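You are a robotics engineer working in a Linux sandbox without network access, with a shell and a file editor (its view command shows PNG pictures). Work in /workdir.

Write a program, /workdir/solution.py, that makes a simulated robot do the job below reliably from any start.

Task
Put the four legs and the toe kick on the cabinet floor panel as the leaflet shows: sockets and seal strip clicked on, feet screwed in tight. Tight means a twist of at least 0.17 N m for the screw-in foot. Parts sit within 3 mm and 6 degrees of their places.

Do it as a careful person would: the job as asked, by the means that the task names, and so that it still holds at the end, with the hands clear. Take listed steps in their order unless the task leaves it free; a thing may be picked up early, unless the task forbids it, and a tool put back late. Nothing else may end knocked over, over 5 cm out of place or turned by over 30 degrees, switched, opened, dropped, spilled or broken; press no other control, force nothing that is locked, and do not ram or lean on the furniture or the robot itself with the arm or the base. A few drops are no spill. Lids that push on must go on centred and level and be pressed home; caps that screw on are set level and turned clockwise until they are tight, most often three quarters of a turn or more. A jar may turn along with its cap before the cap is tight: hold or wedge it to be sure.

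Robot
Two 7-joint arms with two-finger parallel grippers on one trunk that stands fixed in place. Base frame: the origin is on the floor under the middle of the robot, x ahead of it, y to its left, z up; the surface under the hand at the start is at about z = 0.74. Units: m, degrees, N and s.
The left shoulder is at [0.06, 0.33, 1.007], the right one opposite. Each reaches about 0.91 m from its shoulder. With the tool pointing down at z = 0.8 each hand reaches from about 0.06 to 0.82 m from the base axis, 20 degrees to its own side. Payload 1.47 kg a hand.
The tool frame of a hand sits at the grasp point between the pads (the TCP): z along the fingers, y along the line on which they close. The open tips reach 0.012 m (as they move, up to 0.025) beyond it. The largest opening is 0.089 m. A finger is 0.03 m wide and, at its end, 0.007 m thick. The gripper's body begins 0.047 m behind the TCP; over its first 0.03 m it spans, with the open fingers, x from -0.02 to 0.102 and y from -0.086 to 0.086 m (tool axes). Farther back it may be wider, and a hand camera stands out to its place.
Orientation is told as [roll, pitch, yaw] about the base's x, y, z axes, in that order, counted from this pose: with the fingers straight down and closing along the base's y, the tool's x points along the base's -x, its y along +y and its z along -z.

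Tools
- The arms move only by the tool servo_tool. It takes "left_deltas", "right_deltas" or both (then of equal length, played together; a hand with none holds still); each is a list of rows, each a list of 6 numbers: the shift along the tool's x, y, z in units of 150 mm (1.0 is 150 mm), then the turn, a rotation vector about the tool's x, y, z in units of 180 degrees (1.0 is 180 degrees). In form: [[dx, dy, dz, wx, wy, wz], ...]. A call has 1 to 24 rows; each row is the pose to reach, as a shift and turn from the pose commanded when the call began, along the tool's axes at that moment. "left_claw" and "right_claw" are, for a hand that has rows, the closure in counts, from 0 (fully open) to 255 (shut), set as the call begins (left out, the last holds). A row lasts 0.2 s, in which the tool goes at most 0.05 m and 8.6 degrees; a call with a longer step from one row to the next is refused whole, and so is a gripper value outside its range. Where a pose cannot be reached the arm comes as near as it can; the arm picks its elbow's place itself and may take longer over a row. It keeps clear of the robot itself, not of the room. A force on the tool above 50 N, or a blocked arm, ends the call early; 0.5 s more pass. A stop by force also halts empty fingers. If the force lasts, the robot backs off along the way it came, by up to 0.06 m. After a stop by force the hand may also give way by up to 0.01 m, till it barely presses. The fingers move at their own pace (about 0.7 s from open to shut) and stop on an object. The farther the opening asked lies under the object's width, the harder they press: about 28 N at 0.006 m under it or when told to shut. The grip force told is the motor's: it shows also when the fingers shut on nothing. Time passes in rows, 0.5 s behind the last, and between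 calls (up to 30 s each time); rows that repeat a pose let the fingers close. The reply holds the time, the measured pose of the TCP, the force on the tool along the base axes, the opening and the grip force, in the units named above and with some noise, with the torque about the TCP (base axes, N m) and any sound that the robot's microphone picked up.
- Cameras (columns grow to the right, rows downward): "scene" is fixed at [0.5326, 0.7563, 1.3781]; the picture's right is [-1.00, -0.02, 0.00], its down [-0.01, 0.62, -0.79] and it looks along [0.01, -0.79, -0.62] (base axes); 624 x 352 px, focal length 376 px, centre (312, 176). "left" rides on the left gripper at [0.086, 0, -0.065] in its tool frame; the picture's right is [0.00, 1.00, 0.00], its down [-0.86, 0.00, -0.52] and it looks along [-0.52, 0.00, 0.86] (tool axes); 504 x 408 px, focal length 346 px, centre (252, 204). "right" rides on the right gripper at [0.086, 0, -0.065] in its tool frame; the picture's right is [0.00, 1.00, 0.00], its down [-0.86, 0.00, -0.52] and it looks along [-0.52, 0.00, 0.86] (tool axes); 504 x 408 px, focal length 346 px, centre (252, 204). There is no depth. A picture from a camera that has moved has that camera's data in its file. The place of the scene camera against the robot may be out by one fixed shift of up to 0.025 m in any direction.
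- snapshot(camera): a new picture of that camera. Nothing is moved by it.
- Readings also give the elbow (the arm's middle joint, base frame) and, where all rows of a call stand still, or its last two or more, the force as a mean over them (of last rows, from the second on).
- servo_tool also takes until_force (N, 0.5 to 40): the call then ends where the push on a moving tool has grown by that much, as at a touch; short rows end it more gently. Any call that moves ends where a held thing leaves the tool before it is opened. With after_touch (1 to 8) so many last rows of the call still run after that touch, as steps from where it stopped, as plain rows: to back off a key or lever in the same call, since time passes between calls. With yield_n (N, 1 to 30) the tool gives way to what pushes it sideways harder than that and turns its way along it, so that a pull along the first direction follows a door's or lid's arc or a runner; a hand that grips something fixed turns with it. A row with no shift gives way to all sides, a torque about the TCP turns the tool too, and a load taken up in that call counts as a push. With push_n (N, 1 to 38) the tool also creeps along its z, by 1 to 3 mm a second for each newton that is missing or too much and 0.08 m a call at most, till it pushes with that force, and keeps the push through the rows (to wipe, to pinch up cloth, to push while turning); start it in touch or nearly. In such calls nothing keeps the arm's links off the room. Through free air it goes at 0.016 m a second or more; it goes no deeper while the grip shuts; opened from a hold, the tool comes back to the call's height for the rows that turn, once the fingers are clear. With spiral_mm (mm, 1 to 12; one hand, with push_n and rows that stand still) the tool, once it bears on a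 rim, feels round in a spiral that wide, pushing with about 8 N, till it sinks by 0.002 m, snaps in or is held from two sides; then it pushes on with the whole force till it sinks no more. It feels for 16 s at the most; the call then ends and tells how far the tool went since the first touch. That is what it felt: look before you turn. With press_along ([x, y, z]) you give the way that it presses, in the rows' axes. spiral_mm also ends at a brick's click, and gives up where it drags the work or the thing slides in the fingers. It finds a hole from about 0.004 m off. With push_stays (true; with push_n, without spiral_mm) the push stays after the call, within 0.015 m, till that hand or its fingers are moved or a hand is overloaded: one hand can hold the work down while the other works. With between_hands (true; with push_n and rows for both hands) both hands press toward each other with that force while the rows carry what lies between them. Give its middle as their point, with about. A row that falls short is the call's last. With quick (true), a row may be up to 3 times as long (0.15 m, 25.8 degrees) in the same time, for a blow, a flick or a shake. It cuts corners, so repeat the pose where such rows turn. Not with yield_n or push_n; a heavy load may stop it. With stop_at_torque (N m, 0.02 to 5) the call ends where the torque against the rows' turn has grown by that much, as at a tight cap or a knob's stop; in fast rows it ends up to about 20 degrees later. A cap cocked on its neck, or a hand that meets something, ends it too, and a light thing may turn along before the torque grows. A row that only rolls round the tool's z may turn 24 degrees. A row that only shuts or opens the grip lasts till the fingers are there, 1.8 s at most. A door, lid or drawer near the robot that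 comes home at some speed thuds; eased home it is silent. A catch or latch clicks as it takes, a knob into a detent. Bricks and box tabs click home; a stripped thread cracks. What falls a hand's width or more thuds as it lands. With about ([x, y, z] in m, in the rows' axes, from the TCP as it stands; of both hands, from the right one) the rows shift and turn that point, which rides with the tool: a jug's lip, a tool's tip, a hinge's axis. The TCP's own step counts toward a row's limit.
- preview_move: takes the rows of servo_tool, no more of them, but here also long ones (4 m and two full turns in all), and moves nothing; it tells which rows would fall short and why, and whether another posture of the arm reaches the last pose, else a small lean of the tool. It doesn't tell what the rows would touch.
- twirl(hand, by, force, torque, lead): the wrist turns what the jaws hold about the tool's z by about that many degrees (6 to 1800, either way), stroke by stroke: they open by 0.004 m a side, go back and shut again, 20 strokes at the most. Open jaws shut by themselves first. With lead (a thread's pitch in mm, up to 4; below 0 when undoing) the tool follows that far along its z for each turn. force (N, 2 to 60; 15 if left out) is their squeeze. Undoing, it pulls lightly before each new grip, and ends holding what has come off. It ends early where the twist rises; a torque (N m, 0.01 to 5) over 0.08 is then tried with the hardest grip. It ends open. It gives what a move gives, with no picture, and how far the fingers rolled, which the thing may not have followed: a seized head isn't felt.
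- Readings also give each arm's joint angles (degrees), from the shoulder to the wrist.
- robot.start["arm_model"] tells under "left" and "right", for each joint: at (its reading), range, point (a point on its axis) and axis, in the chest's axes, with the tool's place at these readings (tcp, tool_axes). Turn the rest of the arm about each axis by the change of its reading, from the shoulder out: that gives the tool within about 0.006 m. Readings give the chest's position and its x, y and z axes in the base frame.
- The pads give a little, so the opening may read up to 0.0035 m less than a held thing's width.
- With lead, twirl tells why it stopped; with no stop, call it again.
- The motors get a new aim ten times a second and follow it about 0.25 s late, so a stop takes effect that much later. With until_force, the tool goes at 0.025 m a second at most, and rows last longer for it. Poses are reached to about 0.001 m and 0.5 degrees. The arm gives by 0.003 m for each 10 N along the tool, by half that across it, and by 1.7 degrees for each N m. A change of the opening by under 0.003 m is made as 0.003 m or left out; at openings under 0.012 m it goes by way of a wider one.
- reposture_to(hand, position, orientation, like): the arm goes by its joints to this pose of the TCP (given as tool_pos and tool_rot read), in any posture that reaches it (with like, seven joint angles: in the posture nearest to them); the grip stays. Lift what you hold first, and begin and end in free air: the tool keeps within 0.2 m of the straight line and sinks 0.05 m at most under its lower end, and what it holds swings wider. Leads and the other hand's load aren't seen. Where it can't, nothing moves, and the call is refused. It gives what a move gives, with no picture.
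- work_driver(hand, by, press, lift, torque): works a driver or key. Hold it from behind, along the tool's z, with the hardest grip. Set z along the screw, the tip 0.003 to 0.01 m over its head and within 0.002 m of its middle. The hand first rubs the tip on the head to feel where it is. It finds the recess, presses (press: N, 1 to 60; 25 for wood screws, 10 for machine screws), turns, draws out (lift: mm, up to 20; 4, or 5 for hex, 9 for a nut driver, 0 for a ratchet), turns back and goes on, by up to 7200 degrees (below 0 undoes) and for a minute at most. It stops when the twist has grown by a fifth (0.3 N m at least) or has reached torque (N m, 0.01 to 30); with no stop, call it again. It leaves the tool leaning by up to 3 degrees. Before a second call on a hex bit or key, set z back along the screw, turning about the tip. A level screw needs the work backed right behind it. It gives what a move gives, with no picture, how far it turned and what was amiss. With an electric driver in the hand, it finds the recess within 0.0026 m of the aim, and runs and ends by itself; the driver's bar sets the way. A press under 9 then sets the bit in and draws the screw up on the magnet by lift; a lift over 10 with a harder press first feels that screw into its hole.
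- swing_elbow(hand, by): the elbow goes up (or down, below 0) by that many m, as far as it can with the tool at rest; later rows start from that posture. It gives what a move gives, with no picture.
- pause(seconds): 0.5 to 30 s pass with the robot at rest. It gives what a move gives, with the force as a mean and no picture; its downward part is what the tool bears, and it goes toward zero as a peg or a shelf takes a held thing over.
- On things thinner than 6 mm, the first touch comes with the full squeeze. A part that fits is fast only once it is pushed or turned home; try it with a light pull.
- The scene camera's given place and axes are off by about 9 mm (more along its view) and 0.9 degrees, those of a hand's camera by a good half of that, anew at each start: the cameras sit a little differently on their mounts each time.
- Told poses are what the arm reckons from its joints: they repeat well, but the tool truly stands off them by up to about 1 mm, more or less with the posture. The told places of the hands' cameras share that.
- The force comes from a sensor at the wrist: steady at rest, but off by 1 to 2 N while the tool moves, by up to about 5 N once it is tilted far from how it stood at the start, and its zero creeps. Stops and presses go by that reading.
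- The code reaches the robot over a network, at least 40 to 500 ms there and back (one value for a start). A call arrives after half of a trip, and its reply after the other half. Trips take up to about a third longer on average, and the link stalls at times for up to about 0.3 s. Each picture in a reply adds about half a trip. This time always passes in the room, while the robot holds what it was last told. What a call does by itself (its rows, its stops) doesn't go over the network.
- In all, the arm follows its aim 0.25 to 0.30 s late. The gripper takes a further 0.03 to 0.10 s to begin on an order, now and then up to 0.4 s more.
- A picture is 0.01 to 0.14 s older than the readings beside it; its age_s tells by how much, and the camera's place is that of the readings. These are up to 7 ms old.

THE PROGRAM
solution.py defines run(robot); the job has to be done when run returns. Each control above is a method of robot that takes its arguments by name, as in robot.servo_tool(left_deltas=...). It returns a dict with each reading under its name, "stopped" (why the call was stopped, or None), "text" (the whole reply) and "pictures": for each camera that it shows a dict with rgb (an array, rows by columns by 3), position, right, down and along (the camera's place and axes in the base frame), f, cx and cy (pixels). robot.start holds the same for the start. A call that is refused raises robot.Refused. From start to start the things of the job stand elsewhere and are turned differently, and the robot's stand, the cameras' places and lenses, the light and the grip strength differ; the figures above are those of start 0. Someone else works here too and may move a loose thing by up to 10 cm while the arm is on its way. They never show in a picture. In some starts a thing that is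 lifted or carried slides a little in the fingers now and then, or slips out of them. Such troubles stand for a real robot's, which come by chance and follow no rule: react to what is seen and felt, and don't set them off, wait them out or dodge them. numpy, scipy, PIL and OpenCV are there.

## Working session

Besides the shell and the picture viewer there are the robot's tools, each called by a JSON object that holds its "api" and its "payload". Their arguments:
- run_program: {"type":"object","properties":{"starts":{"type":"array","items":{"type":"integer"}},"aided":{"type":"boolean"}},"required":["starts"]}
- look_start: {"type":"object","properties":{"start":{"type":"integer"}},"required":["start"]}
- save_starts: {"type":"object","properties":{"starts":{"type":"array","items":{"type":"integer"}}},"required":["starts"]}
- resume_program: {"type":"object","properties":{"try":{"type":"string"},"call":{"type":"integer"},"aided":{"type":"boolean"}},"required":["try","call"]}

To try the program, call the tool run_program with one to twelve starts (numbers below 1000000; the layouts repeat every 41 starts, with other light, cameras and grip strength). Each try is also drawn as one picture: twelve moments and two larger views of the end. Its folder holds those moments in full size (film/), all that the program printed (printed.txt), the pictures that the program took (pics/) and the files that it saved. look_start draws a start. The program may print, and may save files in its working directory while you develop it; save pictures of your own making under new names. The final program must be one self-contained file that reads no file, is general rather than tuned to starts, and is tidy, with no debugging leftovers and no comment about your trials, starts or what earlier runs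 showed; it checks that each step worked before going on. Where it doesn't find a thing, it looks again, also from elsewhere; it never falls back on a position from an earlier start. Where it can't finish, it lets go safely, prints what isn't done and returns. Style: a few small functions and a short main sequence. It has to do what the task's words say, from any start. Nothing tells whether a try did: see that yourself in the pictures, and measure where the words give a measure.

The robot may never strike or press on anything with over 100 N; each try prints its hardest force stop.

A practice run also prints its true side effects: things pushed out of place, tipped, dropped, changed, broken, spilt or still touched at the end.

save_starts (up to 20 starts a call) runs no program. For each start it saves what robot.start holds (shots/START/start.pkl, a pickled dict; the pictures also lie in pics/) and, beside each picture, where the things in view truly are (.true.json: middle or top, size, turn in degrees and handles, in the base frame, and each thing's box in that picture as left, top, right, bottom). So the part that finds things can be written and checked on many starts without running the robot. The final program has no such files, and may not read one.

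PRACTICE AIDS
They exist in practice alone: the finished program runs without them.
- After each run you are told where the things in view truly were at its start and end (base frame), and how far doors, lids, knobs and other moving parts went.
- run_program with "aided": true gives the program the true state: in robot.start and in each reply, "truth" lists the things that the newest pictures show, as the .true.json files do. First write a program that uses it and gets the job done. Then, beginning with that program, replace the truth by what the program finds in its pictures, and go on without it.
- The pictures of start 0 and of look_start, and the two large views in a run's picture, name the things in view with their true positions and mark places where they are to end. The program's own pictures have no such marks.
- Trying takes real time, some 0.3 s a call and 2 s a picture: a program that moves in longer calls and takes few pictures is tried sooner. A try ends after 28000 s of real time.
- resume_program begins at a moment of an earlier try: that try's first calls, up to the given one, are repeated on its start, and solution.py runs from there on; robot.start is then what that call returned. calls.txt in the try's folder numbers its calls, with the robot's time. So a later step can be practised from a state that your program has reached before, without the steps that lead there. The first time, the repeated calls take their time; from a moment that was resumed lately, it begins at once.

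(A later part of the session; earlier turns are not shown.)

```bash
cd /workdir; wc -l src/*.py; cat src/a_geom.py src/b_models.py src/c_vision.py src/d_arm.py
```

```text
  170 src/a_geom.py
  115 src/b_models.py
  122 src/c_vision.py
  195 src/d_arm.py
   70 src/e_panel.py
   86 src/f_find.py
   78 src/f_stray.py
   83 src/g_plan.py
  214 src/h_job.py
  170 src/i_steps.py
  100 src/j_hand.py
   64 src/k_screw.py
   75 src/z_main.py
 1542 total
"""Assemble the cabinet base: sockets, tubes, clips, feet, toe kick and seal strip.

Each hand calibrates its camera on the holes of the floor panel.  Parts are
found by their outlines and measured by fitting edge models to the pictures,
before the grasp, in the fingers and once more when they are in place.
"""
import contextlib
import itertools
from dataclasses import dataclass

import cv2
import numpy as np
from scipy import ndimage
from scipy.optimize import least_squares
from scipy.spatial.transform import Rotation

inv = np.linalg.inv


class Trouble(Exception):
    """A step did not work; the message says what was seen or felt."""


# ---------------------------------------------------------------- poses

def pose(x=0.0, y=0.0, z=0.0, yaw=0.0, pitch=0.0, roll=0.0):
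    result = np.eye(4)
    result[:3, :3] = Rotation.from_euler("xyz", [roll, pitch, yaw], degrees=True).as_matrix()
    result[:3, 3] = x, y, z
    return result


def twist(shift, turn):
    """The pose made of a shift and a rotation vector."""
    result = pose(*shift)
    result[:3, :3] = Rotation.from_rotvec(turn).as_matrix()
    return result


def apply(frame, points):
    return np.asarray(points, float) @ frame[:3, :3].T + frame[:3, 3]


def turn_of(frame):
    return Rotation.from_matrix(frame[:3, :3]).as_rotvec()


def yaw_of(frame):
    return np.degrees(np.arctan2(frame[1, 0], frame[0, 0]))


def tilt_of(frame):
    return np.degrees(np.arccos(np.clip(frame[2, 2], -1.0, 1.0)))


def distance(a, b):
    return np.linalg.norm(a[:3, 3] - b[:3, 3])


def angle_between(a, b):
    return np.degrees(np.linalg.norm(turn_of(inv(a) @ b)))


def wrap(angle, period=360.0):
    return (angle + period / 2) % period - period / 2


def unit(vectors):
    return vectors / np.maximum(np.linalg.norm(vectors, axis=-1, keepdims=True), 1e-12)


DOWN = pose(pitch=180.0)


# ---------------------------------------------------------------- shapes

def circle(radius, x=0.0, y=0.0):
    angles = np.linspace(0.0, 2 * np.pi, np.size(radius) if np.ndim(radius) else 36, endpoint=False)
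    return np.c_[x + radius * np.cos(angles), y + radius * np.sin(angles)]


def rectangle(width, depth, x=0.0, y=0.0, radius=0.0):
    corners = np.array([[1, 1], [-1, 1], [-1, -1], [1, -1]]) * [width / 2 - radius, depth / 2 - radius]
    angles = np.radians(np.linspace(0, 90, 5 if radius else 1) + 90 * np.arange(4)[:, None])
    arcs = radius * np.stack([np.cos(angles), np.sin(angles)], -1)
    return (corners[:, None] + arcs).reshape(-1, 2) + [x, y]


def trace(corners, spacing=0.002):
    """Evenly spaced points along a line through the corners, and its direction there."""
    legs = np.diff(corners, axis=0)
    run = np.r_[0.0, np.cumsum(np.linalg.norm(legs, axis=1))]
    count = max(1, round(run[-1] / spacing))
    at = (np.arange(count) + 0.5) * run[-1] / count
    leg = np.searchsorted(run, at) - 1
    directions = unit(legs[leg])
    return np.c_[corners[leg] + directions * (at - run[leg])[:, None], directions]


def rim(outline, z=0.0):
    return trace(np.c_[np.vstack([outline, outline[:1]]), np.full(len(outline) + 1, z)])


class Prism:
    """A convex outline drawn out between two heights; it may taper toward the bottom."""

    def __init__(self, outline, bottom, top=0.0, sharp=True, taper=1.0):
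        self.upper = np.c_[outline, np.full(len(outline), top)]
        self.lower = np.c_[outline * taper, np.full(len(outline), bottom)]
        sides = unit(np.cross(self.lower - self.upper, np.roll(self.upper, -1, axis=0) - self.upper))
        self.normals = np.vstack([sides, [0, 0, 1], [0, 0, -1]])
        self.offsets = np.r_[(sides * self.upper).sum(1), top, -bottom]
        self.corners = np.vstack([self.upper, self.lower])
        self.rims = np.vstack([rim(outline, top), rim(outline * taper, bottom)])
        self.sharp = sharp

    def edges(self, eye):
        facing = (self.normals @ eye > self.offsets)[:-2]
        flanks = np.stack([self.lower, self.upper], 1)[facing != np.roll(facing, 1)]
        return np.vstack([self.rims, *map(trace, flanks)])

    def hides(self, points, eye):
        room = self.offsets - 0.0003 - points @ self.normals.T
        rate = (eye - points) @ self.normals.T
        at = room / np.where(np.abs(rate) < 1e-12, 1e-12, rate)
        enter = np.where(rate <= -1e-12, at, 0.0).max(1)
        leave = np.where(rate > -1e-12, at, 1.0).min(1)
        return np.maximum(enter, 0.0) < leave

    def gaps(self, points):
        return (points @ self.normals.T - self.offsets).max(1)


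class Shape:
    """Convex solids, and further edges such as the rims of hollows."""

    def __init__(self, prisms, rims=()):
        self.prisms, self.rims = prisms, np.vstack([np.zeros((0, 6)), *rims])
        self.corners = np.vstack([prism.corners for prism in prisms])

    def edges(self, eye):
        return np.vstack([prism.edges(eye) for prism in self.prisms if prism.sharp] + [self.rims])

    def gaps(self, points):
        return np.min([prism.gaps(points) for prism in self.prisms], axis=0)


class Thing:
    """A shape at a pose."""

    def __init__(self, shape, frame):
        self.shape, self.pose = shape, frame

    def edges(self, eye):
        edges = self.shape.edges(apply(inv(self.pose), eye))
        return np.c_[apply(self.pose, edges[:, :3]), edges[:, 3:] @ self.pose[:3, :3].T]

    def hides(self, points, eye):
        back = inv(self.pose)
        points, eye = apply(back, points), apply(back, eye)
        return np.any([prism.hides(points, eye) for prism in self.shape.prisms], axis=0)

    def gap(self, points):
        return self.shape.gaps(apply(inv(self.pose), points)).min()

    def heights(self):
        z = apply(self.pose, self.shape.corners)[:, 2]
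        return z.min(), z.max()


# ---------------------------------------------------------------- the parts
# Every part has its origin in the middle of its top face.  The panel's front is toward its -y.

TABLE = 0.740
LEGS = [(x, y) for y in (-0.055, 0.100) for x in (-0.105, 0.105)]
HOLES = np.array([(x + peg, y, 0.0) for x, y in LEGS for peg in (-0.016, 0.016)])
PANEL = Shape([Prism(rectangle(0.305, 0.300), -0.018)], [rim(circle(0.0046, x, y)) for x, y, _ in HOLES])

SOCKET = Shape([Prism(circle(0.022), -0.020), Prism(rectangle(0.056, 0.056, radius=0.009), -0.024, -0.020)]
               + [Prism(circle(0.0045, x), -0.035, -0.024, sharp=False) for x in (-0.016, 0.016)],
               [rim(rectangle(0.0242, 0.0242))] + [rim(circle(0.004, x), -0.035) for x in (-0.016, 0.016)])
TUBE = Shape([Prism(circle(0.017), -0.055), Prism(rectangle(0.023, 0.023), -0.074, -0.055)], [rim(circle(0.0115))])
OUTER, INNER = circle(np.full(12, 0.0222)), circle(np.full(12, 0.018))
RING = [Prism(np.array([OUTER[k - 1], OUTER[k], INNER[k], INNER[k - 1]]), -0.016, sharp=False) for k in range(12)]
CLIP = Shape(RING + [Prism(rectangle(0.006, 0.010, y=-0.026), -0.016), Prism(rectangle(0.018, 0.003, y=-0.0325), -0.016)],
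             [rim(circle(radius), z) for radius in (0.0175, 0.022) for z in (0.0, -0.016)])
LOBES = 0.0243 + 0.0007 * np.cos(np.arange(96) * np.pi / 4)
FOOT = Shape([Prism(circle(0.0230), -0.002, sharp=False), Prism(circle(0.0236), -0.014, -0.0018, sharp=False),
              Prism(circle(0.0236), -0.023, -0.014, sharp=False, taper=0.6), Prism(circle(0.0104), -0.0445, -0.023)],
             [rim(circle(LOBES - 0.0006)), rim(circle(LOBES), -0.0018), rim(circle(LOBES), -0.014),
              rim(circle(0.0142), -0.023)])
KICK = Shape([Prism(rectangle(0.300, 0.012), -0.096)]
             + [Prism(rectangle(0.026, 0.008, x, 0.010), -0.080, -0.053) for x in (-0.105, 0.105)])
STRIP = Shape([Prism(rectangle(0.300, 0.0176), -0.013)], [rim(rectangle(0.300, 0.013), -0.013)])
BOARD = Thing(Shape([Prism(rectangle(4.0, 4.0), -0.5, sharp=False)]), pose(z=TABLE + 0.020))


@dataclass(eq=False)
class Kind:
    """A kind of part, and how it is handled.  Lengths in m, angles in degrees, forces in N."""
    name: str
    shape: Shape
    places: list            # where its tops belong, in the panel's frame
    stored: float           # the height of its top over the table while it is on its board
    symmetry: int           # it fits the same after this turn
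    width: float            # between the fingers
    depth: float            # of the fingertips under its top
    holds: list             # the yaws of the hand on it
    entry: float            # it meets its mate this far above its place
    inside: float           # and is past the chamfer this far above it
    turns: tuple            # it is turned by these angles, one after the other, where it catches
    push: tuple             # the least and the most that it is pushed home with
    probe: float = 8.0      # the push with which it feels for the way in
    leeway: float = 0.003   # it is put right where it sits farther aside than this
    spin: float = 10.0      # how far a picture of it in the hand may change its yaw
    clicks: bool = False
    long: bool = False
    likes: tuple = ()       # motions after which its outline looks much the same
    handles: tuple = ()     # where a second hand holds it, closing along y
    handle_width: float = 0.0


def on_legs(z, count=4):
    return [pose(x, y, z) for x, y in LEGS[:count]]


def spun(yaws, z=0.0):
    return [pose(z=z, yaw=yaw) for yaw in yaws]


ALL_ROUND = range(0, 360, 15)
SHIFTS = [pose(x) for x in np.arange(-0.096, 0.1, 0.008)]
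SOCKETS = Kind("socket", SOCKET, on_legs(0.024), stored=0.044, symmetry=180, width=0.044, depth=0.017, holds=ALL_ROUND,
               entry=0.011, inside=0.0075, turns=(2, -4), push=(38, 38), clicks=True,
               handles=spun((0, 90), -0.024), handle_width=0.056)
TUBES = Kind("tube", TUBE, on_legs(0.079), stored=0.079, symmetry=90, width=0.034, depth=0.032, holds=ALL_ROUND,
             entry=0.019, inside=0.012, turns=(6, -12, -39, 90), push=(10, 38), spin=1.5,
             handles=spun(range(0, 180, 10), -0.050), handle_width=0.034)
CLIPS = Kind("clip", CLIP, on_legs(0.040, 2), stored=0.036, symmetry=360, width=0.044, depth=0.014,
             holds=[yaw for yaw in ALL_ROUND if abs(wrap(yaw, 180)) >= 45],
             entry=0.055, inside=0.050, turns=(2, -4), push=(1.5, 20), spin=0.2)
FEET = Kind("foot", FOOT, on_legs(0.117), stored=0.051, symmetry=30, width=0.049, depth=0.024, holds=ALL_ROUND,
            entry=0.008, inside=0.003, turns=(4, -8), push=(1.5, 10), likes=spun((10, 20)),
            handles=spun(range(0, 180, 10), -0.037), handle_width=0.0205)
KICKS = Kind("toe kick", KICK, [pose(0.0, -0.0977, 0.096)], stored=0.104, symmetry=360, width=0.012, depth=0.036,
             holds=(0, 180), entry=0.024, inside=0.017, turns=(0.7, -1.4), push=(5, 15), probe=2.5, leeway=0.0015,
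             long=True, likes=SHIFTS)
STRIPS = Kind("seal strip", STRIP, [pose(0.0, -0.0977, 0.100)], stored=0.041, symmetry=180, width=0.018, depth=0.017,
              holds=(0, 180), entry=0.009, inside=0.004, turns=(0.7, -1.4), push=(38, 38), leeway=0.0018,
              clicks=True, long=True, likes=SHIFTS,
              handles=[pose(x, 0.0, -0.0065, roll=roll) for x in (-0.055, 0.055) for roll in (0, 90)], handle_width=0.016)
KINDS = SOCKETS, TUBES, CLIPS, FEET, KICKS, STRIPS


class Part(Thing):
    """A part of some kind; it is astray where it is neither on its board nor mounted."""

    def __init__(self, kind, frame, astray=False):
        super().__init__(kind.shape, frame)
        self.kind, self.astray = kind, astray

    def moved(self, motion):
        return Part(self.kind, motion @ self.pose, self.astray)


def near(things, frame):
    return [thing for thing in things if thing.gap(frame[None, :3, 3]) < 0.13 and thing.pose is not frame]


def fingertip(opening):
    """How far the fingertips reach beyond the TCP; the fingers swing on 55 mm links."""
    return np.sqrt(0.055 ** 2 - (opening / 2 - 0.009) ** 2) - 0.030


def fingers(tool, opening):
    """The two fingers as things that get in the camera's way."""
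    tip = fingertip(opening)
    pad = np.array([[0.009, tip], [-0.009, tip], [-0.016, tip - 0.025], [-0.016, -0.06],
                    [0.016, -0.06], [0.016, tip - 0.025]])
    shape = Shape([Prism(pad, opening / 2 - 0.0005, opening / 2 + 0.008),
                   Prism(pad - [0.0, 0.012], opening / 2, opening / 2 + 0.013),
                   Prism(pad - [0.0, 0.030], opening / 2, opening / 2 + 0.035)])
    return [Thing(shape, tool @ pose(yaw=yaw, roll=90.0)) for yaw in (0.0, 180.0)]


# ---------------------------------------------------------------- measuring in pictures

def camera_pose(picture):
    frame = pose(*picture["position"])
    axes = np.column_stack([picture["right"], picture["down"], picture["along"]])
    frame[:3, :3] = Rotation.from_matrix(axes).as_matrix()
    return frame


class View:
    """A picture with the pose of its camera, and the things in the hand that block the view."""

    def __init__(self, picture, mount, blockers=(), white=None):
        self.rgb = picture["rgb"].astype(np.float32)
        self.smooth = cv2.GaussianBlur(self.rgb, (0, 0), 0.7)
        self.told = camera_pose(picture)
        self.pose = self.told @ mount
        self.focal = picture["f"]
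        self.centre = np.array([picture["cx"], picture["cy"]]) - 0.5
        self.blockers, self.white = list(blockers), white

    @property
    def eye(self):
        return self.pose[:3, 3]

    def project(self, points):
        local = apply(inv(self.pose), points)
        return self.centre + self.focal * local[..., :2] / np.maximum(local[..., 2:], 1e-3)

    def on_level(self, pixels, z):
        rays = np.c_[(pixels - self.centre) / self.focal, np.ones(len(pixels))] @ self.pose[:3, :3].T
        return self.eye + rays * (z - self.eye[2]) / rays[:, 2:]

    def shows(self, points, others=(), border=4):
        """Which points lie in the picture with nothing in front of them."""
        pixels = self.project(points)
        seen = ((pixels > border) & (pixels < np.array(self.rgb.shape[1::-1]) - 1 - border)).all(1)
        for thing in (*self.blockers, *others):
            if seen.any():
                seen[seen] = ~thing.hides(points[seen], self.eye)
        return seen


def sample(image, pixels):
    pixels = pixels.astype(np.float32)
    rows = pixels.reshape(len(pixels), -1, 2)
    values = cv2.remap(image, rows[..., 0], rows[..., 1], cv2.INTER_LINEAR, borderMode=cv2.BORDER_REPLICATE)
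    return values.reshape(pixels.shape[:-1] + image.shape[2:])


def seek_edges(view, pixels, along, reach):
    """Look across each expected edge: how far off the real one lies (px), and how clear it is (0 to 1)."""
    across = along @ [[0, 1], [-1, 0]]
    steps = np.arange(-reach - 3.0, reach + 3.1, 0.5)
    patch = sample(view.smooth, pixels[:, None, None] + steps[:, None, None] * across[:, None, None]
                   + np.linspace(-4, 4, 5)[:, None] * along[:, None, None])
    profile = patch.mean(2)
    slope = np.linalg.norm(profile[:, 2:] - profile[:, :-2], axis=2)[:, 4:-4]
    grain = ndimage.uniform_filter1d(np.linalg.norm(patch.std(2), axis=2), 3, axis=1)
    calm_side = np.minimum(grain[:, :-10], grain[:, 10:])
    clarity = slope / (2.0 + calm_side + 0.01 * profile[:, 5:-5].sum(2))
    peaks = (slope[:, 1:-1] >= slope[:, :-2]) & (slope[:, 1:-1] > slope[:, 2:])
    merit = peaks * np.minimum(clarity[:, 1:-1], 4.0) / (1 + (steps[6:-6] / reach) ** 2)
    best, rows = merit.argmax(1) + 1, np.arange(len(pixels))
    before, peak, after = (slope[rows, best + k] for k in (-1, 0, 1))
    offset = steps[best + 5] + np.clip(0.25 * (after - before) / (2 * peak - before - after + 1e-6), -0.25, 0.25)
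    return offset, np.clip(clarity[rows, best] - 0.5, 0.0, 1.0) * peaks[rows, best - 1]


def edge_errors(view, edges, pivot, reach):
    """Edge offsets, their clarity, and how they change with a shift and a turn about the pivot."""
    points = edges[:, :3]
    pixels = view.project(points)
    along = unit(view.project(points + 1e-4 * edges[:, 3:]) - pixels)
    offset, clarity = seek_edges(view, pixels, along, reach)
    across = along @ [[0, 1], [-1, 0]]
    by_shift = np.stack([((view.project(points + 1e-5 * axis) - pixels) * across).sum(1) / 1e-5
                         for axis in np.eye(3)], 1)
    return offset, clarity, np.c_[by_shift, np.cross(points - pivot, by_shift)]


def fit(things, views, slack, others=(), axes=np.eye(3), reaches=(8, 5, 3, 2, 2)):
    """Move the things together till their edges lie on those in the pictures.

    slack is how far they may be off along the axes (m) and about them (degrees).
    Returns the first thing's new pose and the share of the visible edges that was found.
    """
    pivot = things[0].pose[:3, 3]
    both = np.kron(np.eye(2), axes)
    prior = both @ np.diag(np.maximum(np.r_[slack[:3], np.radians(slack[3:])], 1e-6) ** -2.0) @ both.T
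    seen = []
    for view in views:
        edges = np.vstack([thing.edges(view.eye) for thing in things])
        edges = edges[view.shows(edges[:, :3], (*things, *others))]
        if len(edges):
            seen.append((view, edges))
    if sum(len(edges) for _, edges in seen) < 20:
        return things[0].pose, 0.0
    change, motion = np.zeros(6), np.eye(4)
    for reach in reaches:
        found = [edge_errors(view, np.c_[apply(motion, edges[:, :3]), edges[:, 3:] @ motion[:3, :3].T],
                             pivot + change[:3], reach) for view, edges in seen]
        offset, clarity, rates = (np.concatenate(column) for column in zip(*found))
        step = np.zeros(6)
        for spread in reach * np.array([1.0, 0.6, 0.4, 0.3, 0.3]):
            weighted = rates.T * 0.25 * clarity / (1 + ((offset - rates @ step) / spread) ** 2) ** 2
            step = np.linalg.solve(weighted @ rates + prior, weighted @ offset - prior @ change)
        change += step
        motion = twist(pivot + change[:3], change[3:]) @ pose(*-pivot)
    support = np.mean(clarity * (np.abs(offset - rates @ step) < 1.0))
    return motion @ things[0].pose, support


def best_fit(kind, frames, views, slack, others=(), axes=np.eye(3)):
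    """The best of the fits that start at these poses; poses that only look like them have to be clearly better."""
    fits = []
    for frame, (index, like) in itertools.product(frames, enumerate([np.eye(4), *kind.likes])):
        frame, support = fit([Part(kind, frame @ like)], views, slack, others, axes)
        fits.append((support - 0.03 * bool(index), frame, support))
    return max(fits, key=lambda result: result[0])[1:]


# ---------------------------------------------------------------- the arms

CAMERA = pose(0.087, 0.0, -0.065, yaw=90.0, roll=-31.0)
OPEN = 0.0888
STRETCH = 0.638


def hand_pose(position, yaw, lean=0.0):
    """The tool pointing down, or leaning so that its fingers point to the camera's side."""
    return pose(*position, yaw, lean) @ DOWN


def hand_yaw(tool):
    """The yaw that the hand would have if it were tipped the shortest way to point down."""
    frame = tool @ DOWN
    return np.degrees(np.arctan2(frame[1, 0] - frame[0, 1], frame[0, 0] + frame[1, 1]))


def raised(frame, height):
    return pose(z=height) @ frame


def lifted(tool, height):
    """The pose that is higher up in the plane between the fingers."""
    return tool @ pose(*height * unit(tool[2, :3] * [1, 0, 1]))


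def drawn_back(tool):
    """The pose behind this one from which the camera sees what the fingers work on."""
    return tool @ pose(z=-0.10)


class Arm:
    """One arm with its gripper and camera."""

    def __init__(self, robot, side):
        self.robot, self.side = robot, side
        self.shoulder = np.add(robot.start["chest position"], robot.start["arm_model"][side]["point"][0])
        self.mount, self.white = np.eye(4), None
        self.held, self.gripped, self.origin = None, 0.0, None
        self.clicked = False
        self.idle_force = np.zeros(3)
        self.read(robot.start)
        self.order = self.tool

    def read(self, reply):
        self.tool = pose(*reply[self.side + "_tool_pos"], *reply[self.side + "_tool_rot"][::-1]) @ DOWN
        self.force = reply[self.side + "_contact_force"] - self.idle_force
        self.torque = np.array(reply[self.side + "_ft_torque"])
        self.opening = reply[self.side + "_grip_width"]
        self.clicked |= any(sound in str(reply.get("heard")) for sound in ("snap", "click"))

    def call(self, control, **arguments):
        """Use one of the robot's controls; returns why it was stopped, if it was."""
        try:
            reply = getattr(self.robot, control)(**arguments)
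        except self.robot.Refused as refusal:
            raise Trouble(f"{control} was refused: {refusal}") from None
        self.read(reply)
        if self.held and (self.opening < self.gripped - 0.007 or "left the tool" in str(reply["stopped"])):
            part, self.held, self.order = self.held, None, self.tool
            raise Trouble(f"the {part.kind.name} slipped out of the fingers")
        return reply["stopped"]

    def stretch(self, tool):
        """The distance from the shoulder to the wrist that this pose needs."""
        offset = tool[:3, 3] - 0.247 * tool[:3, 2] - self.shoulder
        along = offset @ tool[:3, 2]
        return np.hypot(along, np.sqrt(max(offset @ offset - along ** 2, 0.0)) - 0.076)

    def within_reach(self, tool):
        while self.stretch(tool) > STRETCH:
            tool = pose(*0.002 * unit(self.shoulder - tool[:3, 3])[:2]) @ tool
        return tool

    def easy_yaw(self, position):
        """The yaw at which the last joint stands in the middle of its range."""
        x, y = position[:2] - self.shoulder[:2]
        return np.degrees(np.arctan2(y, x)) + 180.0

    def wind(self, tool):
        return wrap(hand_yaw(tool) - self.easy_yaw(tool[:3, 3]))

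    def line(self, start, end, step=0.045):
        """Poses from start to end; the wrist turns the way round that its range allows."""
        if distance(start, end) < 0.12 and angle_between(start, end) < 7.5:
            change, count = inv(start) @ end, int(distance(start, end) / step) + 1
            return [start @ twist(change[:3, 3] * k / count, turn_of(change) * k / count) for k in range(1, count + 1)]
        a, b = (np.r_[tool[:3, 3], self.easy_yaw(tool[:3, 3]) + self.wind(tool),
                      np.degrees(turn_of(pose(yaw=-hand_yaw(tool)) @ tool @ DOWN))] for tool in (start, end))
        count = int(max(distance(start, end) / step, (abs(b[3] - a[3]) + np.linalg.norm(b[4:] - a[4:])) / 8)) + 1
        return [pose(*row[:4]) @ twist([0, 0, 0], np.radians(row[4:])) @ DOWN for row in np.linspace(a, b, count + 1)[1:]]

    def play(self, poses, opening=None, **options):
        """Run through the poses, in as many calls as that takes; returns why it was stopped, if it was."""
        if opening is not None:
            options[self.side + "_claw"] = int(np.clip(round((OPEN - opening) / 0.000349), 0, 255))
        for first in range(0, len(poses), 24):
            rows = poses[first:first + 24]
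            steps = [inv(self.order) @ tool for tool in rows]
            options[self.side + "_deltas"] = [np.r_[s[:3, 3] / 0.15, turn_of(s) / np.pi].tolist() for s in steps]
            stopped = self.call("servo_tool", **options)
            self.follow(rows, stopped)
            if stopped:
                return stopped
        return None

    def follow(self, rows, stopped):
        """Keep track of the commanded pose; a share of the arm's miss is made up for in the next move."""
        if stopped and "line" in stopped:
            self.order = min(rows, key=lambda tool: distance(tool, self.tool))
            self.order = raised(self.order, self.tool[2, 3] - self.order[2, 3])
        elif stopped:
            self.order = self.tool
        elif np.linalg.norm(self.force) > 2.5:
            self.order = rows[-1]
        else:
            miss = inv(rows[-1]) @ self.tool
            share = 0.4 if np.linalg.norm(miss[:3, 3]) < 0.003 else 1.0
            self.order = rows[-1] @ twist(share * miss[:3, 3], share * turn_of(miss))

    def move(self, tool, step=0.045, **options):
        return self.play(self.line(self.order, tool, step), **options)

    def reach(self, tool, step=0.03, **options):
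        """Move straight to a pose that has to be met."""
        if self.move(tool, step, **options) or distance(self.tool, tool) > 0.005 or angle_between(self.tool, tool) > 4:
            raise Trouble(f"the {self.side} hand does not get to its pose")

    def set_fingers(self, opening):
        self.play([self.order], opening)

    def bear(self, force, over):
        """Bring the downward push nearer to this force; keep over that pose, but give way to side force and twist."""
        lack = np.clip(force - self.force[2], -8.0, 8.0) / 1700
        sag = 0.33 * lack * unit((self.shoulder - self.tool[:3, 3])[:2]) * (self.force[2] > 2.0)
        aside = sag + self.force[:2] / 2500 + 0.3 * (over - self.tool)[:2, 3]
        goal = pose(*self.order[:3, 3] + [*aside, -lack], 1.2 * self.torque[2]) @ pose(*-self.order[:3, 3]) @ self.order
        path = self.line(self.order, goal, 0.002)
        self.play(path + path[-1:])

    def relax(self):
        self.move(self.tool, step=0.005)

    def turn(self, pivot, angle, step, sink=0.0, **options):
        """Turn about the upright line through the pivot."""
        axis, count = pose(*pivot), int(np.ceil(abs(angle) / step))
        return self.play([axis @ pose(z=-sink * k / count, yaw=angle * k / count) @ inv(axis) @ self.order
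                          for k in range(1, count + 1)], **options)

    def travel(self, goal, height, opening=None):
        """Go to the goal through free air, crossing over at this height or above."""
        corners = [self.order] + [raised(tool, max(0.0, height - tool[2, 3])) for tool in (self.order, goal)] + [goal]
        path = [self.within_reach(tool) for start, end in zip(corners, corners[1:])
                for tool in self.line(start, end, 0.04)]
        stopped = self.play(path, opening)
        if stopped:
            raise Trouble(f"the {self.side} arm was stopped: {stopped}")

    def park(self):
        place = self.shoulder + [0.24, 0.45 * self.shoulder[1], 0.03]
        return hand_pose(place, 180.0)

    def unwind(self):
        """Go to the parking pose by the joints, with the elbow up and the wrist in the middle of its range."""
        with contextlib.suppress(Trouble):
            self.call("reposture_to", hand=self.side, position=self.park()[:3, 3].tolist(), orientation=[0, 0, 180],
                      like=[0, -30, 0, 130, 0, 70, 0])
        self.order = self.tool

    def load(self):
        """The held part where it is now."""
        return self.held.moved(self.tool)

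    def snap(self):
        """Come to rest in free air and take a picture."""
        self.call("pause", seconds=0.5)
        self.idle_force += self.force
        self.force = np.zeros(3)
        picture = self.robot.snapshot(camera=self.side)["pictures"][self.side]
        return View(picture, self.mount, fingers(self.tool, self.opening), self.white)

    def aim(self, target, reach, wind, lean):
        """The pose from which the camera looks at the target."""
        return hand_pose(target, self.easy_yaw(target) + wind, lean) @ pose(*-apply(CAMERA, [0, 0, reach]))

    def sight(self, part, tool):
        """The pose to measure a part from: behind the grip, or across a long part with both its ends in view."""
        if not part.kind.long:
            return drawn_back(tool)
        middle = part.pose[:3, 3]
        wind = wrap(yaw_of(part.pose) + 90.0 - self.easy_yaw(middle), 180.0)
        return self.aim(middle, 0.27, wind, 15.0)
```

```bash
cd /workdir; cat src/e_panel.py src/f_find.py src/f_stray.py src/g_plan.py
```

```text
# ---------------------------------------------------------------- the panel and the cameras' mounts

def dark_spots(view):
    """The middles of small round dark spots on a bright ground."""
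    grey = view.rgb.mean(2)
    ground = cv2.morphologyEx(grey, cv2.MORPH_CLOSE, cv2.getStructuringElement(cv2.MORPH_ELLIPSE, (31, 31)))
    shade = grey / np.maximum(ground, 1.0)
    _, labels, boxes, _ = cv2.connectedComponentsWithStats((shade < 0.6).astype(np.uint8))
    spots = []
    for label, (x, y, width, height, area) in enumerate(boxes):
        inside = min(x, y, grey.shape[1] - x - width, grey.shape[0] - y - height) > 4
        if inside and 0.55 * width * height < area and 10 < area < 600:
            window = np.s_[y - 4:y + height + 4, x - 4:x + width + 4]
            spot = ndimage.binary_dilation(labels[window] == label, iterations=2)
            around = ndimage.binary_dilation(spot, iterations=2) & ~spot
            if shade[window][around].min() > 0.68 and grey[window][around].mean() > 60:
                weight = spot * np.clip(0.75 - grey[window] / np.median(grey[window][around]), 0.0, 0.35)
                spots.append(np.add(ndimage.center_of_mass(weight)[::-1], [x - 4, y - 4]))
    return np.reshape(spots, (-1, 2))


def match_holes(view, spots, panel, slack):
    """Pair holes with spots, for the shift of the panel within the slack that pairs the most."""
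    offsets = view.on_level(spots, panel[2, 3]) - apply(panel, HOLES)[:, None]
    shifts = [np.zeros(3), *offsets[np.linalg.norm(offsets, axis=2) < slack]]
    holes, matches = max((np.nonzero(np.linalg.norm(offsets - shift, axis=2) < 0.009) for shift in shifts),
                         key=lambda pairs: len(pairs[0]))
    return holes, spots[matches]


def find_panel(view):
    """The panel's rough pose from its pattern of holes; its outline tells the front from the back."""
    spots = dark_spots(view)
    points = view.on_level(spots, TABLE + 0.018)
    best, best_merit = None, 0.0
        if abs(np.linalg.norm(b - a) - 0.210) > 0.010:
            continue
        for hole in HOLES[[0, 1, 4, 5]]:
            guess = pose(*a, np.degrees(np.arctan2(*(b - a)[1::-1]))) @ pose(*-hole)
            count = len(match_holes(view, spots, guess, 0.0)[0])
            if count >= 6 and (best is None or distance(best, guess) > 0.02):
                guess, support = fit([Thing(PANEL, guess)], [view], (0.005, 0.005, 0.005, 0, 0, 2))
                if support > best_merit:
                    best, best_merit = guess, support
    return best


def calibrate(arm, panel, views):
    """Find how the camera sits on the hand from the holes seen from several sides; returns the panel's pose."""
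    sights = [(view, *match_holes(view, dark_spots(view), panel, 0.04)) for view in views]

    def errors(values):
        misses = []
        for view, holes, spots in sights:
            view.pose = view.told @ twist(values[:3], values[3:6])
            misses.append(view.project(apply(pose(*values[6:]), HOLES[holes])) - spots)
        return np.r_[np.concatenate(misses).ravel(), values[:3] / 0.03, values[3:6] / 0.05]

    result = least_squares(errors, np.r_[np.zeros(6), panel[:3, 3], yaw_of(panel)], x_scale="jac", loss="cauchy")
    LOG.note("calibrate", arm.side, [len(s[1]) for s in sights], result.x, np.sqrt(np.mean(result.fun ** 2)))  # dev
    if len(result.fun) < 50 or np.percentile(np.abs(result.fun), 90) > 0.8:
        return None
    panel = pose(*result.x[6:])
    face = apply(panel, np.c_[np.vstack([circle(0.06), circle(0.12)]), np.zeros(72)])
    colours = np.vstack([sample(view.smooth, view.project(face))[view.shows(face)] for view in views])
    arm.mount, arm.white = twist(result.x[:3], result.x[3:6]), np.percentile(colours, 70, axis=0)
    return panel


# ---------------------------------------------------------------- finding parts

CELL = 0.002


class Map:
    """The views of a stretch of the table, laid on level planes to match outlines in."""

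    def __init__(self, views, middle, span):
        self.views, self.fields = views, {}
        steps = np.arange(-span, span, CELL)
        self.grid = np.stack(np.meshgrid(middle[0] + steps, middle[1] + steps, [0.0]), -1)[:, :, 0]
        self.tones = []
        for view in views:
            red, green, blue = cv2.GaussianBlur(view.rgb, (0, 0), 1.2).transpose(2, 0, 1) + 10.0
            self.tones.append(np.dstack([0.25 * np.log(green), (red - blue) / (red + blue)]))

    def field(self, z):
        """The direction of the edges on this level, as complex numbers of twice its angle."""
        if z not in self.fields:
            total, count = 0.0, 0
            for view, tones in zip(self.views, self.tones):
                pixels = view.project(self.grid + [0.0, 0.0, z])
                by_y, by_x = np.gradient(sample(tones, pixels), axis=(0, 1))
                slopes = (by_y - 1j * by_x) ** 2
                inside = ((pixels > 0) & (pixels < tones.shape[1::-1])).all(2)
                total = total + inside * slopes.sum(2) / (np.abs(slopes).sum(2) + 0.025 ** 2)
                count = count + inside
            self.fields[z] = ndimage.gaussian_filter(total / np.maximum(count, 2), 0.7)
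        return self.fields[z]

    def score(self, thing):
        """How well the thing's outline from above fits with its origin over each cell."""
        eye = thing.pose[:3, 3] + [0.0, 0.0, 0.3]
        edges = thing.edges(eye)
        edges = edges[~thing.hides(edges[:, :3], eye) & (np.abs(edges[:, 5]) < 0.7)]
        cells = np.round(edges[:, 1::-1] / CELL).astype(int)
        size, levels = np.abs(cells).max(), np.round(edges[:, 2] / 0.004) * 0.004
        total = 0.0
        for z in np.unique(levels):
            kernel = np.zeros((2 * size + 1, 2 * size + 1), complex)
            np.add.at(kernel, tuple(cells[levels == z].T + size), (edges[levels == z, 3:5] @ [1, 1j]) ** 2)
            total = total + sum(cv2.filter2D(part(self.field(z)), -1, part(kernel), borderType=cv2.BORDER_CONSTANT)
                                for part in (np.real, np.imag))
        return total / len(edges)

    def matches(self, shape, frames, count):
        """The best places for the shape in any of these attitudes."""
        scores = np.array([self.score(Thing(shape, frame)) for frame in frames])
        best = scores.max(0)
        peaks = np.argwhere(best == ndimage.maximum_filter(best, 15))
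        peaks = peaks[np.argsort(-best[tuple(peaks.T)])[:count]]
        return [(best[y, x], pose(*self.grid[y, x]) @ frames[scores[:, y, x].argmax()]) for y, x in peaks]


def find_standing(kind, area, known):
    """The parts of this kind that stand upright in the mapped area and are none of the known things."""
    yaws = {SOCKETS: np.arange(-135, -45, 15), TUBES: [0], FEET: [0, 10, 20]}.get(kind, np.arange(0, 360, 1.5 if kind.long else 10))
    found = []
    for score, frame in area.matches(kind.shape, spun(yaws, TABLE + kind.stored), len(kind.places) + 2):
        frame, support = fit([Part(kind, frame)], area.views, (0.003, 0.003, 0.002, 0, 0, 5), [BOARD])
        LOG.note("candidate", kind.name, desc(frame), round(score, 2), round(support, 2))  # dev
        clear = 2 * score + support > (1.65 if kind.long else 1.3)
        if clear and all(distance(frame, other.pose) > 0.03 for other in known + found):
            found.append(Part(kind, turn_brackets(frame, area.views) if kind is KICKS else frame))
    return found


def turn_brackets(kick, views):
    """The toe kick's pose, turned so that its brackets are on the side where the pictures are dark."""
    def brightness(frame):
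        brackets = apply(frame, [(x, 0.012, -0.058) for x in (-0.11, -0.1, 0.1, 0.11)])
        return sum(sample(view.smooth, view.project(brackets)).sum() for view in views)

    return min(kick, kick @ pose(yaw=180.0), key=brightness)


def turn_with_row(tubes):
    """The square ends of the tubes are hidden in their board; they lie along the row that the tubes form."""
    ways = np.array([np.degrees(np.arctan2(*(a.pose - b.pose)[1::-1, 3])) for a, b in itertools.combinations(tubes, 2)])
    if len(ways):
        yaw = min(ways, key=lambda way: np.abs(wrap(ways - way, 90)).sum())
        for tube in tubes:
            tube.pose = pose(*tube.pose[:3, 3], yaw)


# ---------------------------------------------------------------- finding a part that lies anyhow

def silhouette(things, project, size):
    mask = np.zeros(size, np.float32)
    for thing in things:
        for prism in thing.shape.prisms:
            pixels = np.clip(project(apply(thing.pose, prism.corners)), -2000, 2000)
            cv2.fillConvexPoly(mask, cv2.convexHull((8 * pixels).round().astype(np.int32)), 1.0, shift=3)
    return mask


def widened(mask, pixels):
    return cv2.dilate(mask, cv2.getStructuringElement(cv2.MORPH_ELLIPSE, (2 * pixels + 1,) * 2))


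def plastic(view, known):
    """For each pixel: whether it has the dark, neutral colour of the small parts, and whether nothing known is there."""
    red, green, blue = (cv2.GaussianBlur(view.rgb, (0, 0), 1.2) / view.white).transpose(2, 0, 1)
    warmth = (red - blue) / (red + blue + 0.15)
    colour = np.clip(0.5 + (0.07 - 0.1 * green - warmth) / 0.03, 0.0, 1.0) * (green < 0.8)
    covered = silhouette((*view.blockers, *known), view.project, green.shape)
    covered[[0, -1]] = covered[:, [0, -1]] = 1.0
    return np.dstack([colour, 1 - widened(covered, 2)]).astype(np.float32)


def plastic_map(views, masks, grid):
    """Where on a level grid all views show plastic."""
    colour, clear = np.moveaxis([sample(mask, view.project(grid)) for view, mask in zip(views, masks)], -1, 0)
    return (1 - (clear * (1 - colour)).max(0)) * np.minimum((clear * colour).sum(0) / 2, 1.0)


def overlap(part, views, masks):
    """How well the part's silhouettes agree with the plastic seen in and round them (0 to 1)."""
    both = either = 0.0
    for view, mask in zip(views, masks):
        colour, clear = mask.transpose(2, 0, 1)
        inside = silhouette([part], view.project, colour.shape)
        both += (clear * inside * colour).sum()
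        either += (clear * np.maximum(inside, widened(inside, 10) * colour)).sum()
    return both / (either + 200.0)


def attitudes(kind):
    """The ways in which a dark part may lie."""
    if kind is STRIPS:
        return [pose(yaw=yaw, roll=roll) for yaw in range(0, 180, 3) for roll in (0, 90, 180)]
    spins = {SOCKETS: range(0, 180, 30), TUBES: (0, 45), FEET: (0,), CLIPS: range(0, 360, 30)}.get(kind, ())
    return [pose(yaw=yaw, roll=tilt) @ pose(yaw=spin) for tilt in np.arange(0, 91 if kind is CLIPS else 181, 22.5)
            for yaw in range(0, 360, 20 if 0 < tilt < 180 else 360) for spin in spins]


def stray_matches(kind, views, masks, grid):
    """For each attitude and height, the place where the part's plan view covers the plastic best."""
    maps = [(plastic_map(views, masks, grid + [0.0, 0.0, z]), z) for z in TABLE + np.arange(0.008, 0.06, 0.01)]
    for frame in attitudes(kind):
        thing = Thing(kind.shape, frame)
        corners = apply(frame, kind.shape.corners)
        middle = (corners.min(0) + corners.max(0)) / 2
        half = int(np.abs(corners - middle).max() / CELL) + 6
        inside = silhouette([thing], lambda points: (points - middle)[:, :2] / CELL + half, (2 * half + 1,) * 2)
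        ring = widened(inside, 4) - inside
        for level, z in maps:
            if -0.006 < z - TABLE - (middle[2] - corners[:, 2].min()) < 0.026:
                scores = cv2.filter2D(level, -1, inside / inside.sum() - ring / ring.sum(), borderType=cv2.BORDER_CONSTANT)
                yield scores.max(), pose(*grid.reshape(-1, 3)[scores.argmax()] + [0.0, 0.0, z] - middle) @ frame


def find_strays(kind, area, known, hints):
    """The poses that a part of this kind may have in the area, in any attitude or at the hints, with their merits."""
    masks = [plastic(view, known) for view in area.views]
    matches = sorted(stray_matches(kind, area.views, masks, area.grid), key=lambda match: -match[0])
    for frame in hints + [frame for _, frame in matches[:50]]:
        frame, support = fit([Part(kind, frame)], area.views, (0.004, 0.004, 0.005, 10, 10, 10), near(known, frame))
        part = Part(kind, frame, astray=True)
        if part.heights()[0] > TABLE - 0.005:
            yield support + (support if kind is KICKS else overlap(part, area.views, masks)), part


# ---------------------------------------------------------------- choosing the hand and the grip

LEANS = (0, 7, 14, 21, 28)
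SPREAD = 0.018


@dataclass
class Way:
    """How a part gets to its place: the arm that puts it there, its hold, and where it takes the part from."""
    cost: float
    arm: Arm = None
    hold: np.ndarray = None
    place: np.ndarray = None
    source: object = None


def grip(kind, yaw, lean):
    """The tool's pose in the frame of the part that it holds."""
    height = 0.009 * np.sin(np.radians(lean)) - kind.depth / 2
    return hand_pose([0.0, 0.0, height], yaw, lean) @ pose(z=kind.depth / 2 - fingertip(kind.width))


def hand_points(opening):
    """Points on the fingertips, the fingers, the gripper's body and the camera, in the tool's frame."""
    tip, side = fingertip(opening), opening / 2
    rings = [(0.010, side, tip), (0.010, side + 0.008, tip), (0.016, side + 0.013, tip - 0.025),
             (0.016, side + 0.030, -0.025)] + [(0.020, y, -0.047) for y in np.linspace(0.01, side + 0.042, 5)]
    points = [(a * x, b * y, z) for x, y, z in rings for a in (-1, 0, 1) for b in (-1, 1)]
    return np.array(points + [(x, y, -0.047) for x in (0.04, 0.06, 0.08, 0.102) for y in (-0.02, 0.0, 0.02)])


def strain(arm, tool, width, obstacles):
    """How awkward this pose is for the arm and the open hand; infinite where it will not do."""
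    stretch, wind, slant = arm.stretch(raised(tool, 0.025)), abs(arm.wind(tool)), abs(tool[2, 1])
    if stretch > STRETCH - 0.004 or wind > 150 or slant > 0.4 or tilt_of(tool @ DOWN) > 42:
        return np.inf
    points = apply(tool, hand_points(width + SPREAD))
    gap = min([points[12:, 2].min() - TABLE - 0.020] + [thing.gap(points) for thing in obstacles])
    if gap < 0.003:
        return np.inf
    excess = np.maximum([(stretch - 0.59) / 0.03, (wind - 100) / 40, (0.015 - gap) / 0.008, slant / 0.15], 0.0)
    return excess @ excess


def taking(job, arm, part, hold, width):
    """The cost of taking a loose part with this hold; what has been tried before costs more."""
    tool = part.pose @ hold
    tries = sum(distance(tool, tried) < 0.008 and angle_between(tool, tried) < 25 for tried in job.tried)
    return 3.0 * tries + strain(arm, tool, max(width, part.kind.width), near(job.things(), part.pose))


def turned_places(kind, place):
    return [place @ turn for turn in spun(range(0, 360, kind.symmetry))]


def putting(job, arm, kind, place, hold):
    """The cost of putting a part in its place with this hold, and the best of the turns that it fits in."""
    around = near(job.things(), job.panel @ place)
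    inward = unit(job.panel[:3, 3] - (job.panel @ place)[:3, 3])
    tools = [(job.panel @ turned @ hold, turned) for turned in turned_places(kind, place)]
    return min(((strain(arm, tool, kind.width, around) + 0.5 * (1 + tool[:3, 0] @ inward), turned)
                for tool, turned in tools), key=lambda option: option[0])


def best_way(job, kind, place, sources):
    """The cheapest way to this place; sources(arm, hold) gives where the part can come from, with the costs."""
    best = Way(np.inf)
    for lean, arm, yaw in itertools.product(LEANS, job.arms, kind.holds):
        hold, base = grip(kind, yaw, lean), lean / 7.0 + 0.3 * (arm is not job.busy)
        if base < best.cost:
            cost, turned = putting(job, arm, kind, place, hold)
            for more, source in sources(arm, hold) if base + cost < best.cost else ():
                if base + cost + more < best.cost:
                    best = Way(base + cost + more, arm, hold, turned, source)
    return best


def possible_ways(job, kind, sources):
    """A way for each vacant place that has one, the hardest first."""
    ways = [best_way(job, kind, place, sources) for place in job.vacant(kind)]
    return sorted((way for way in ways if way.cost < np.inf), key=lambda way: -way.cost)
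```

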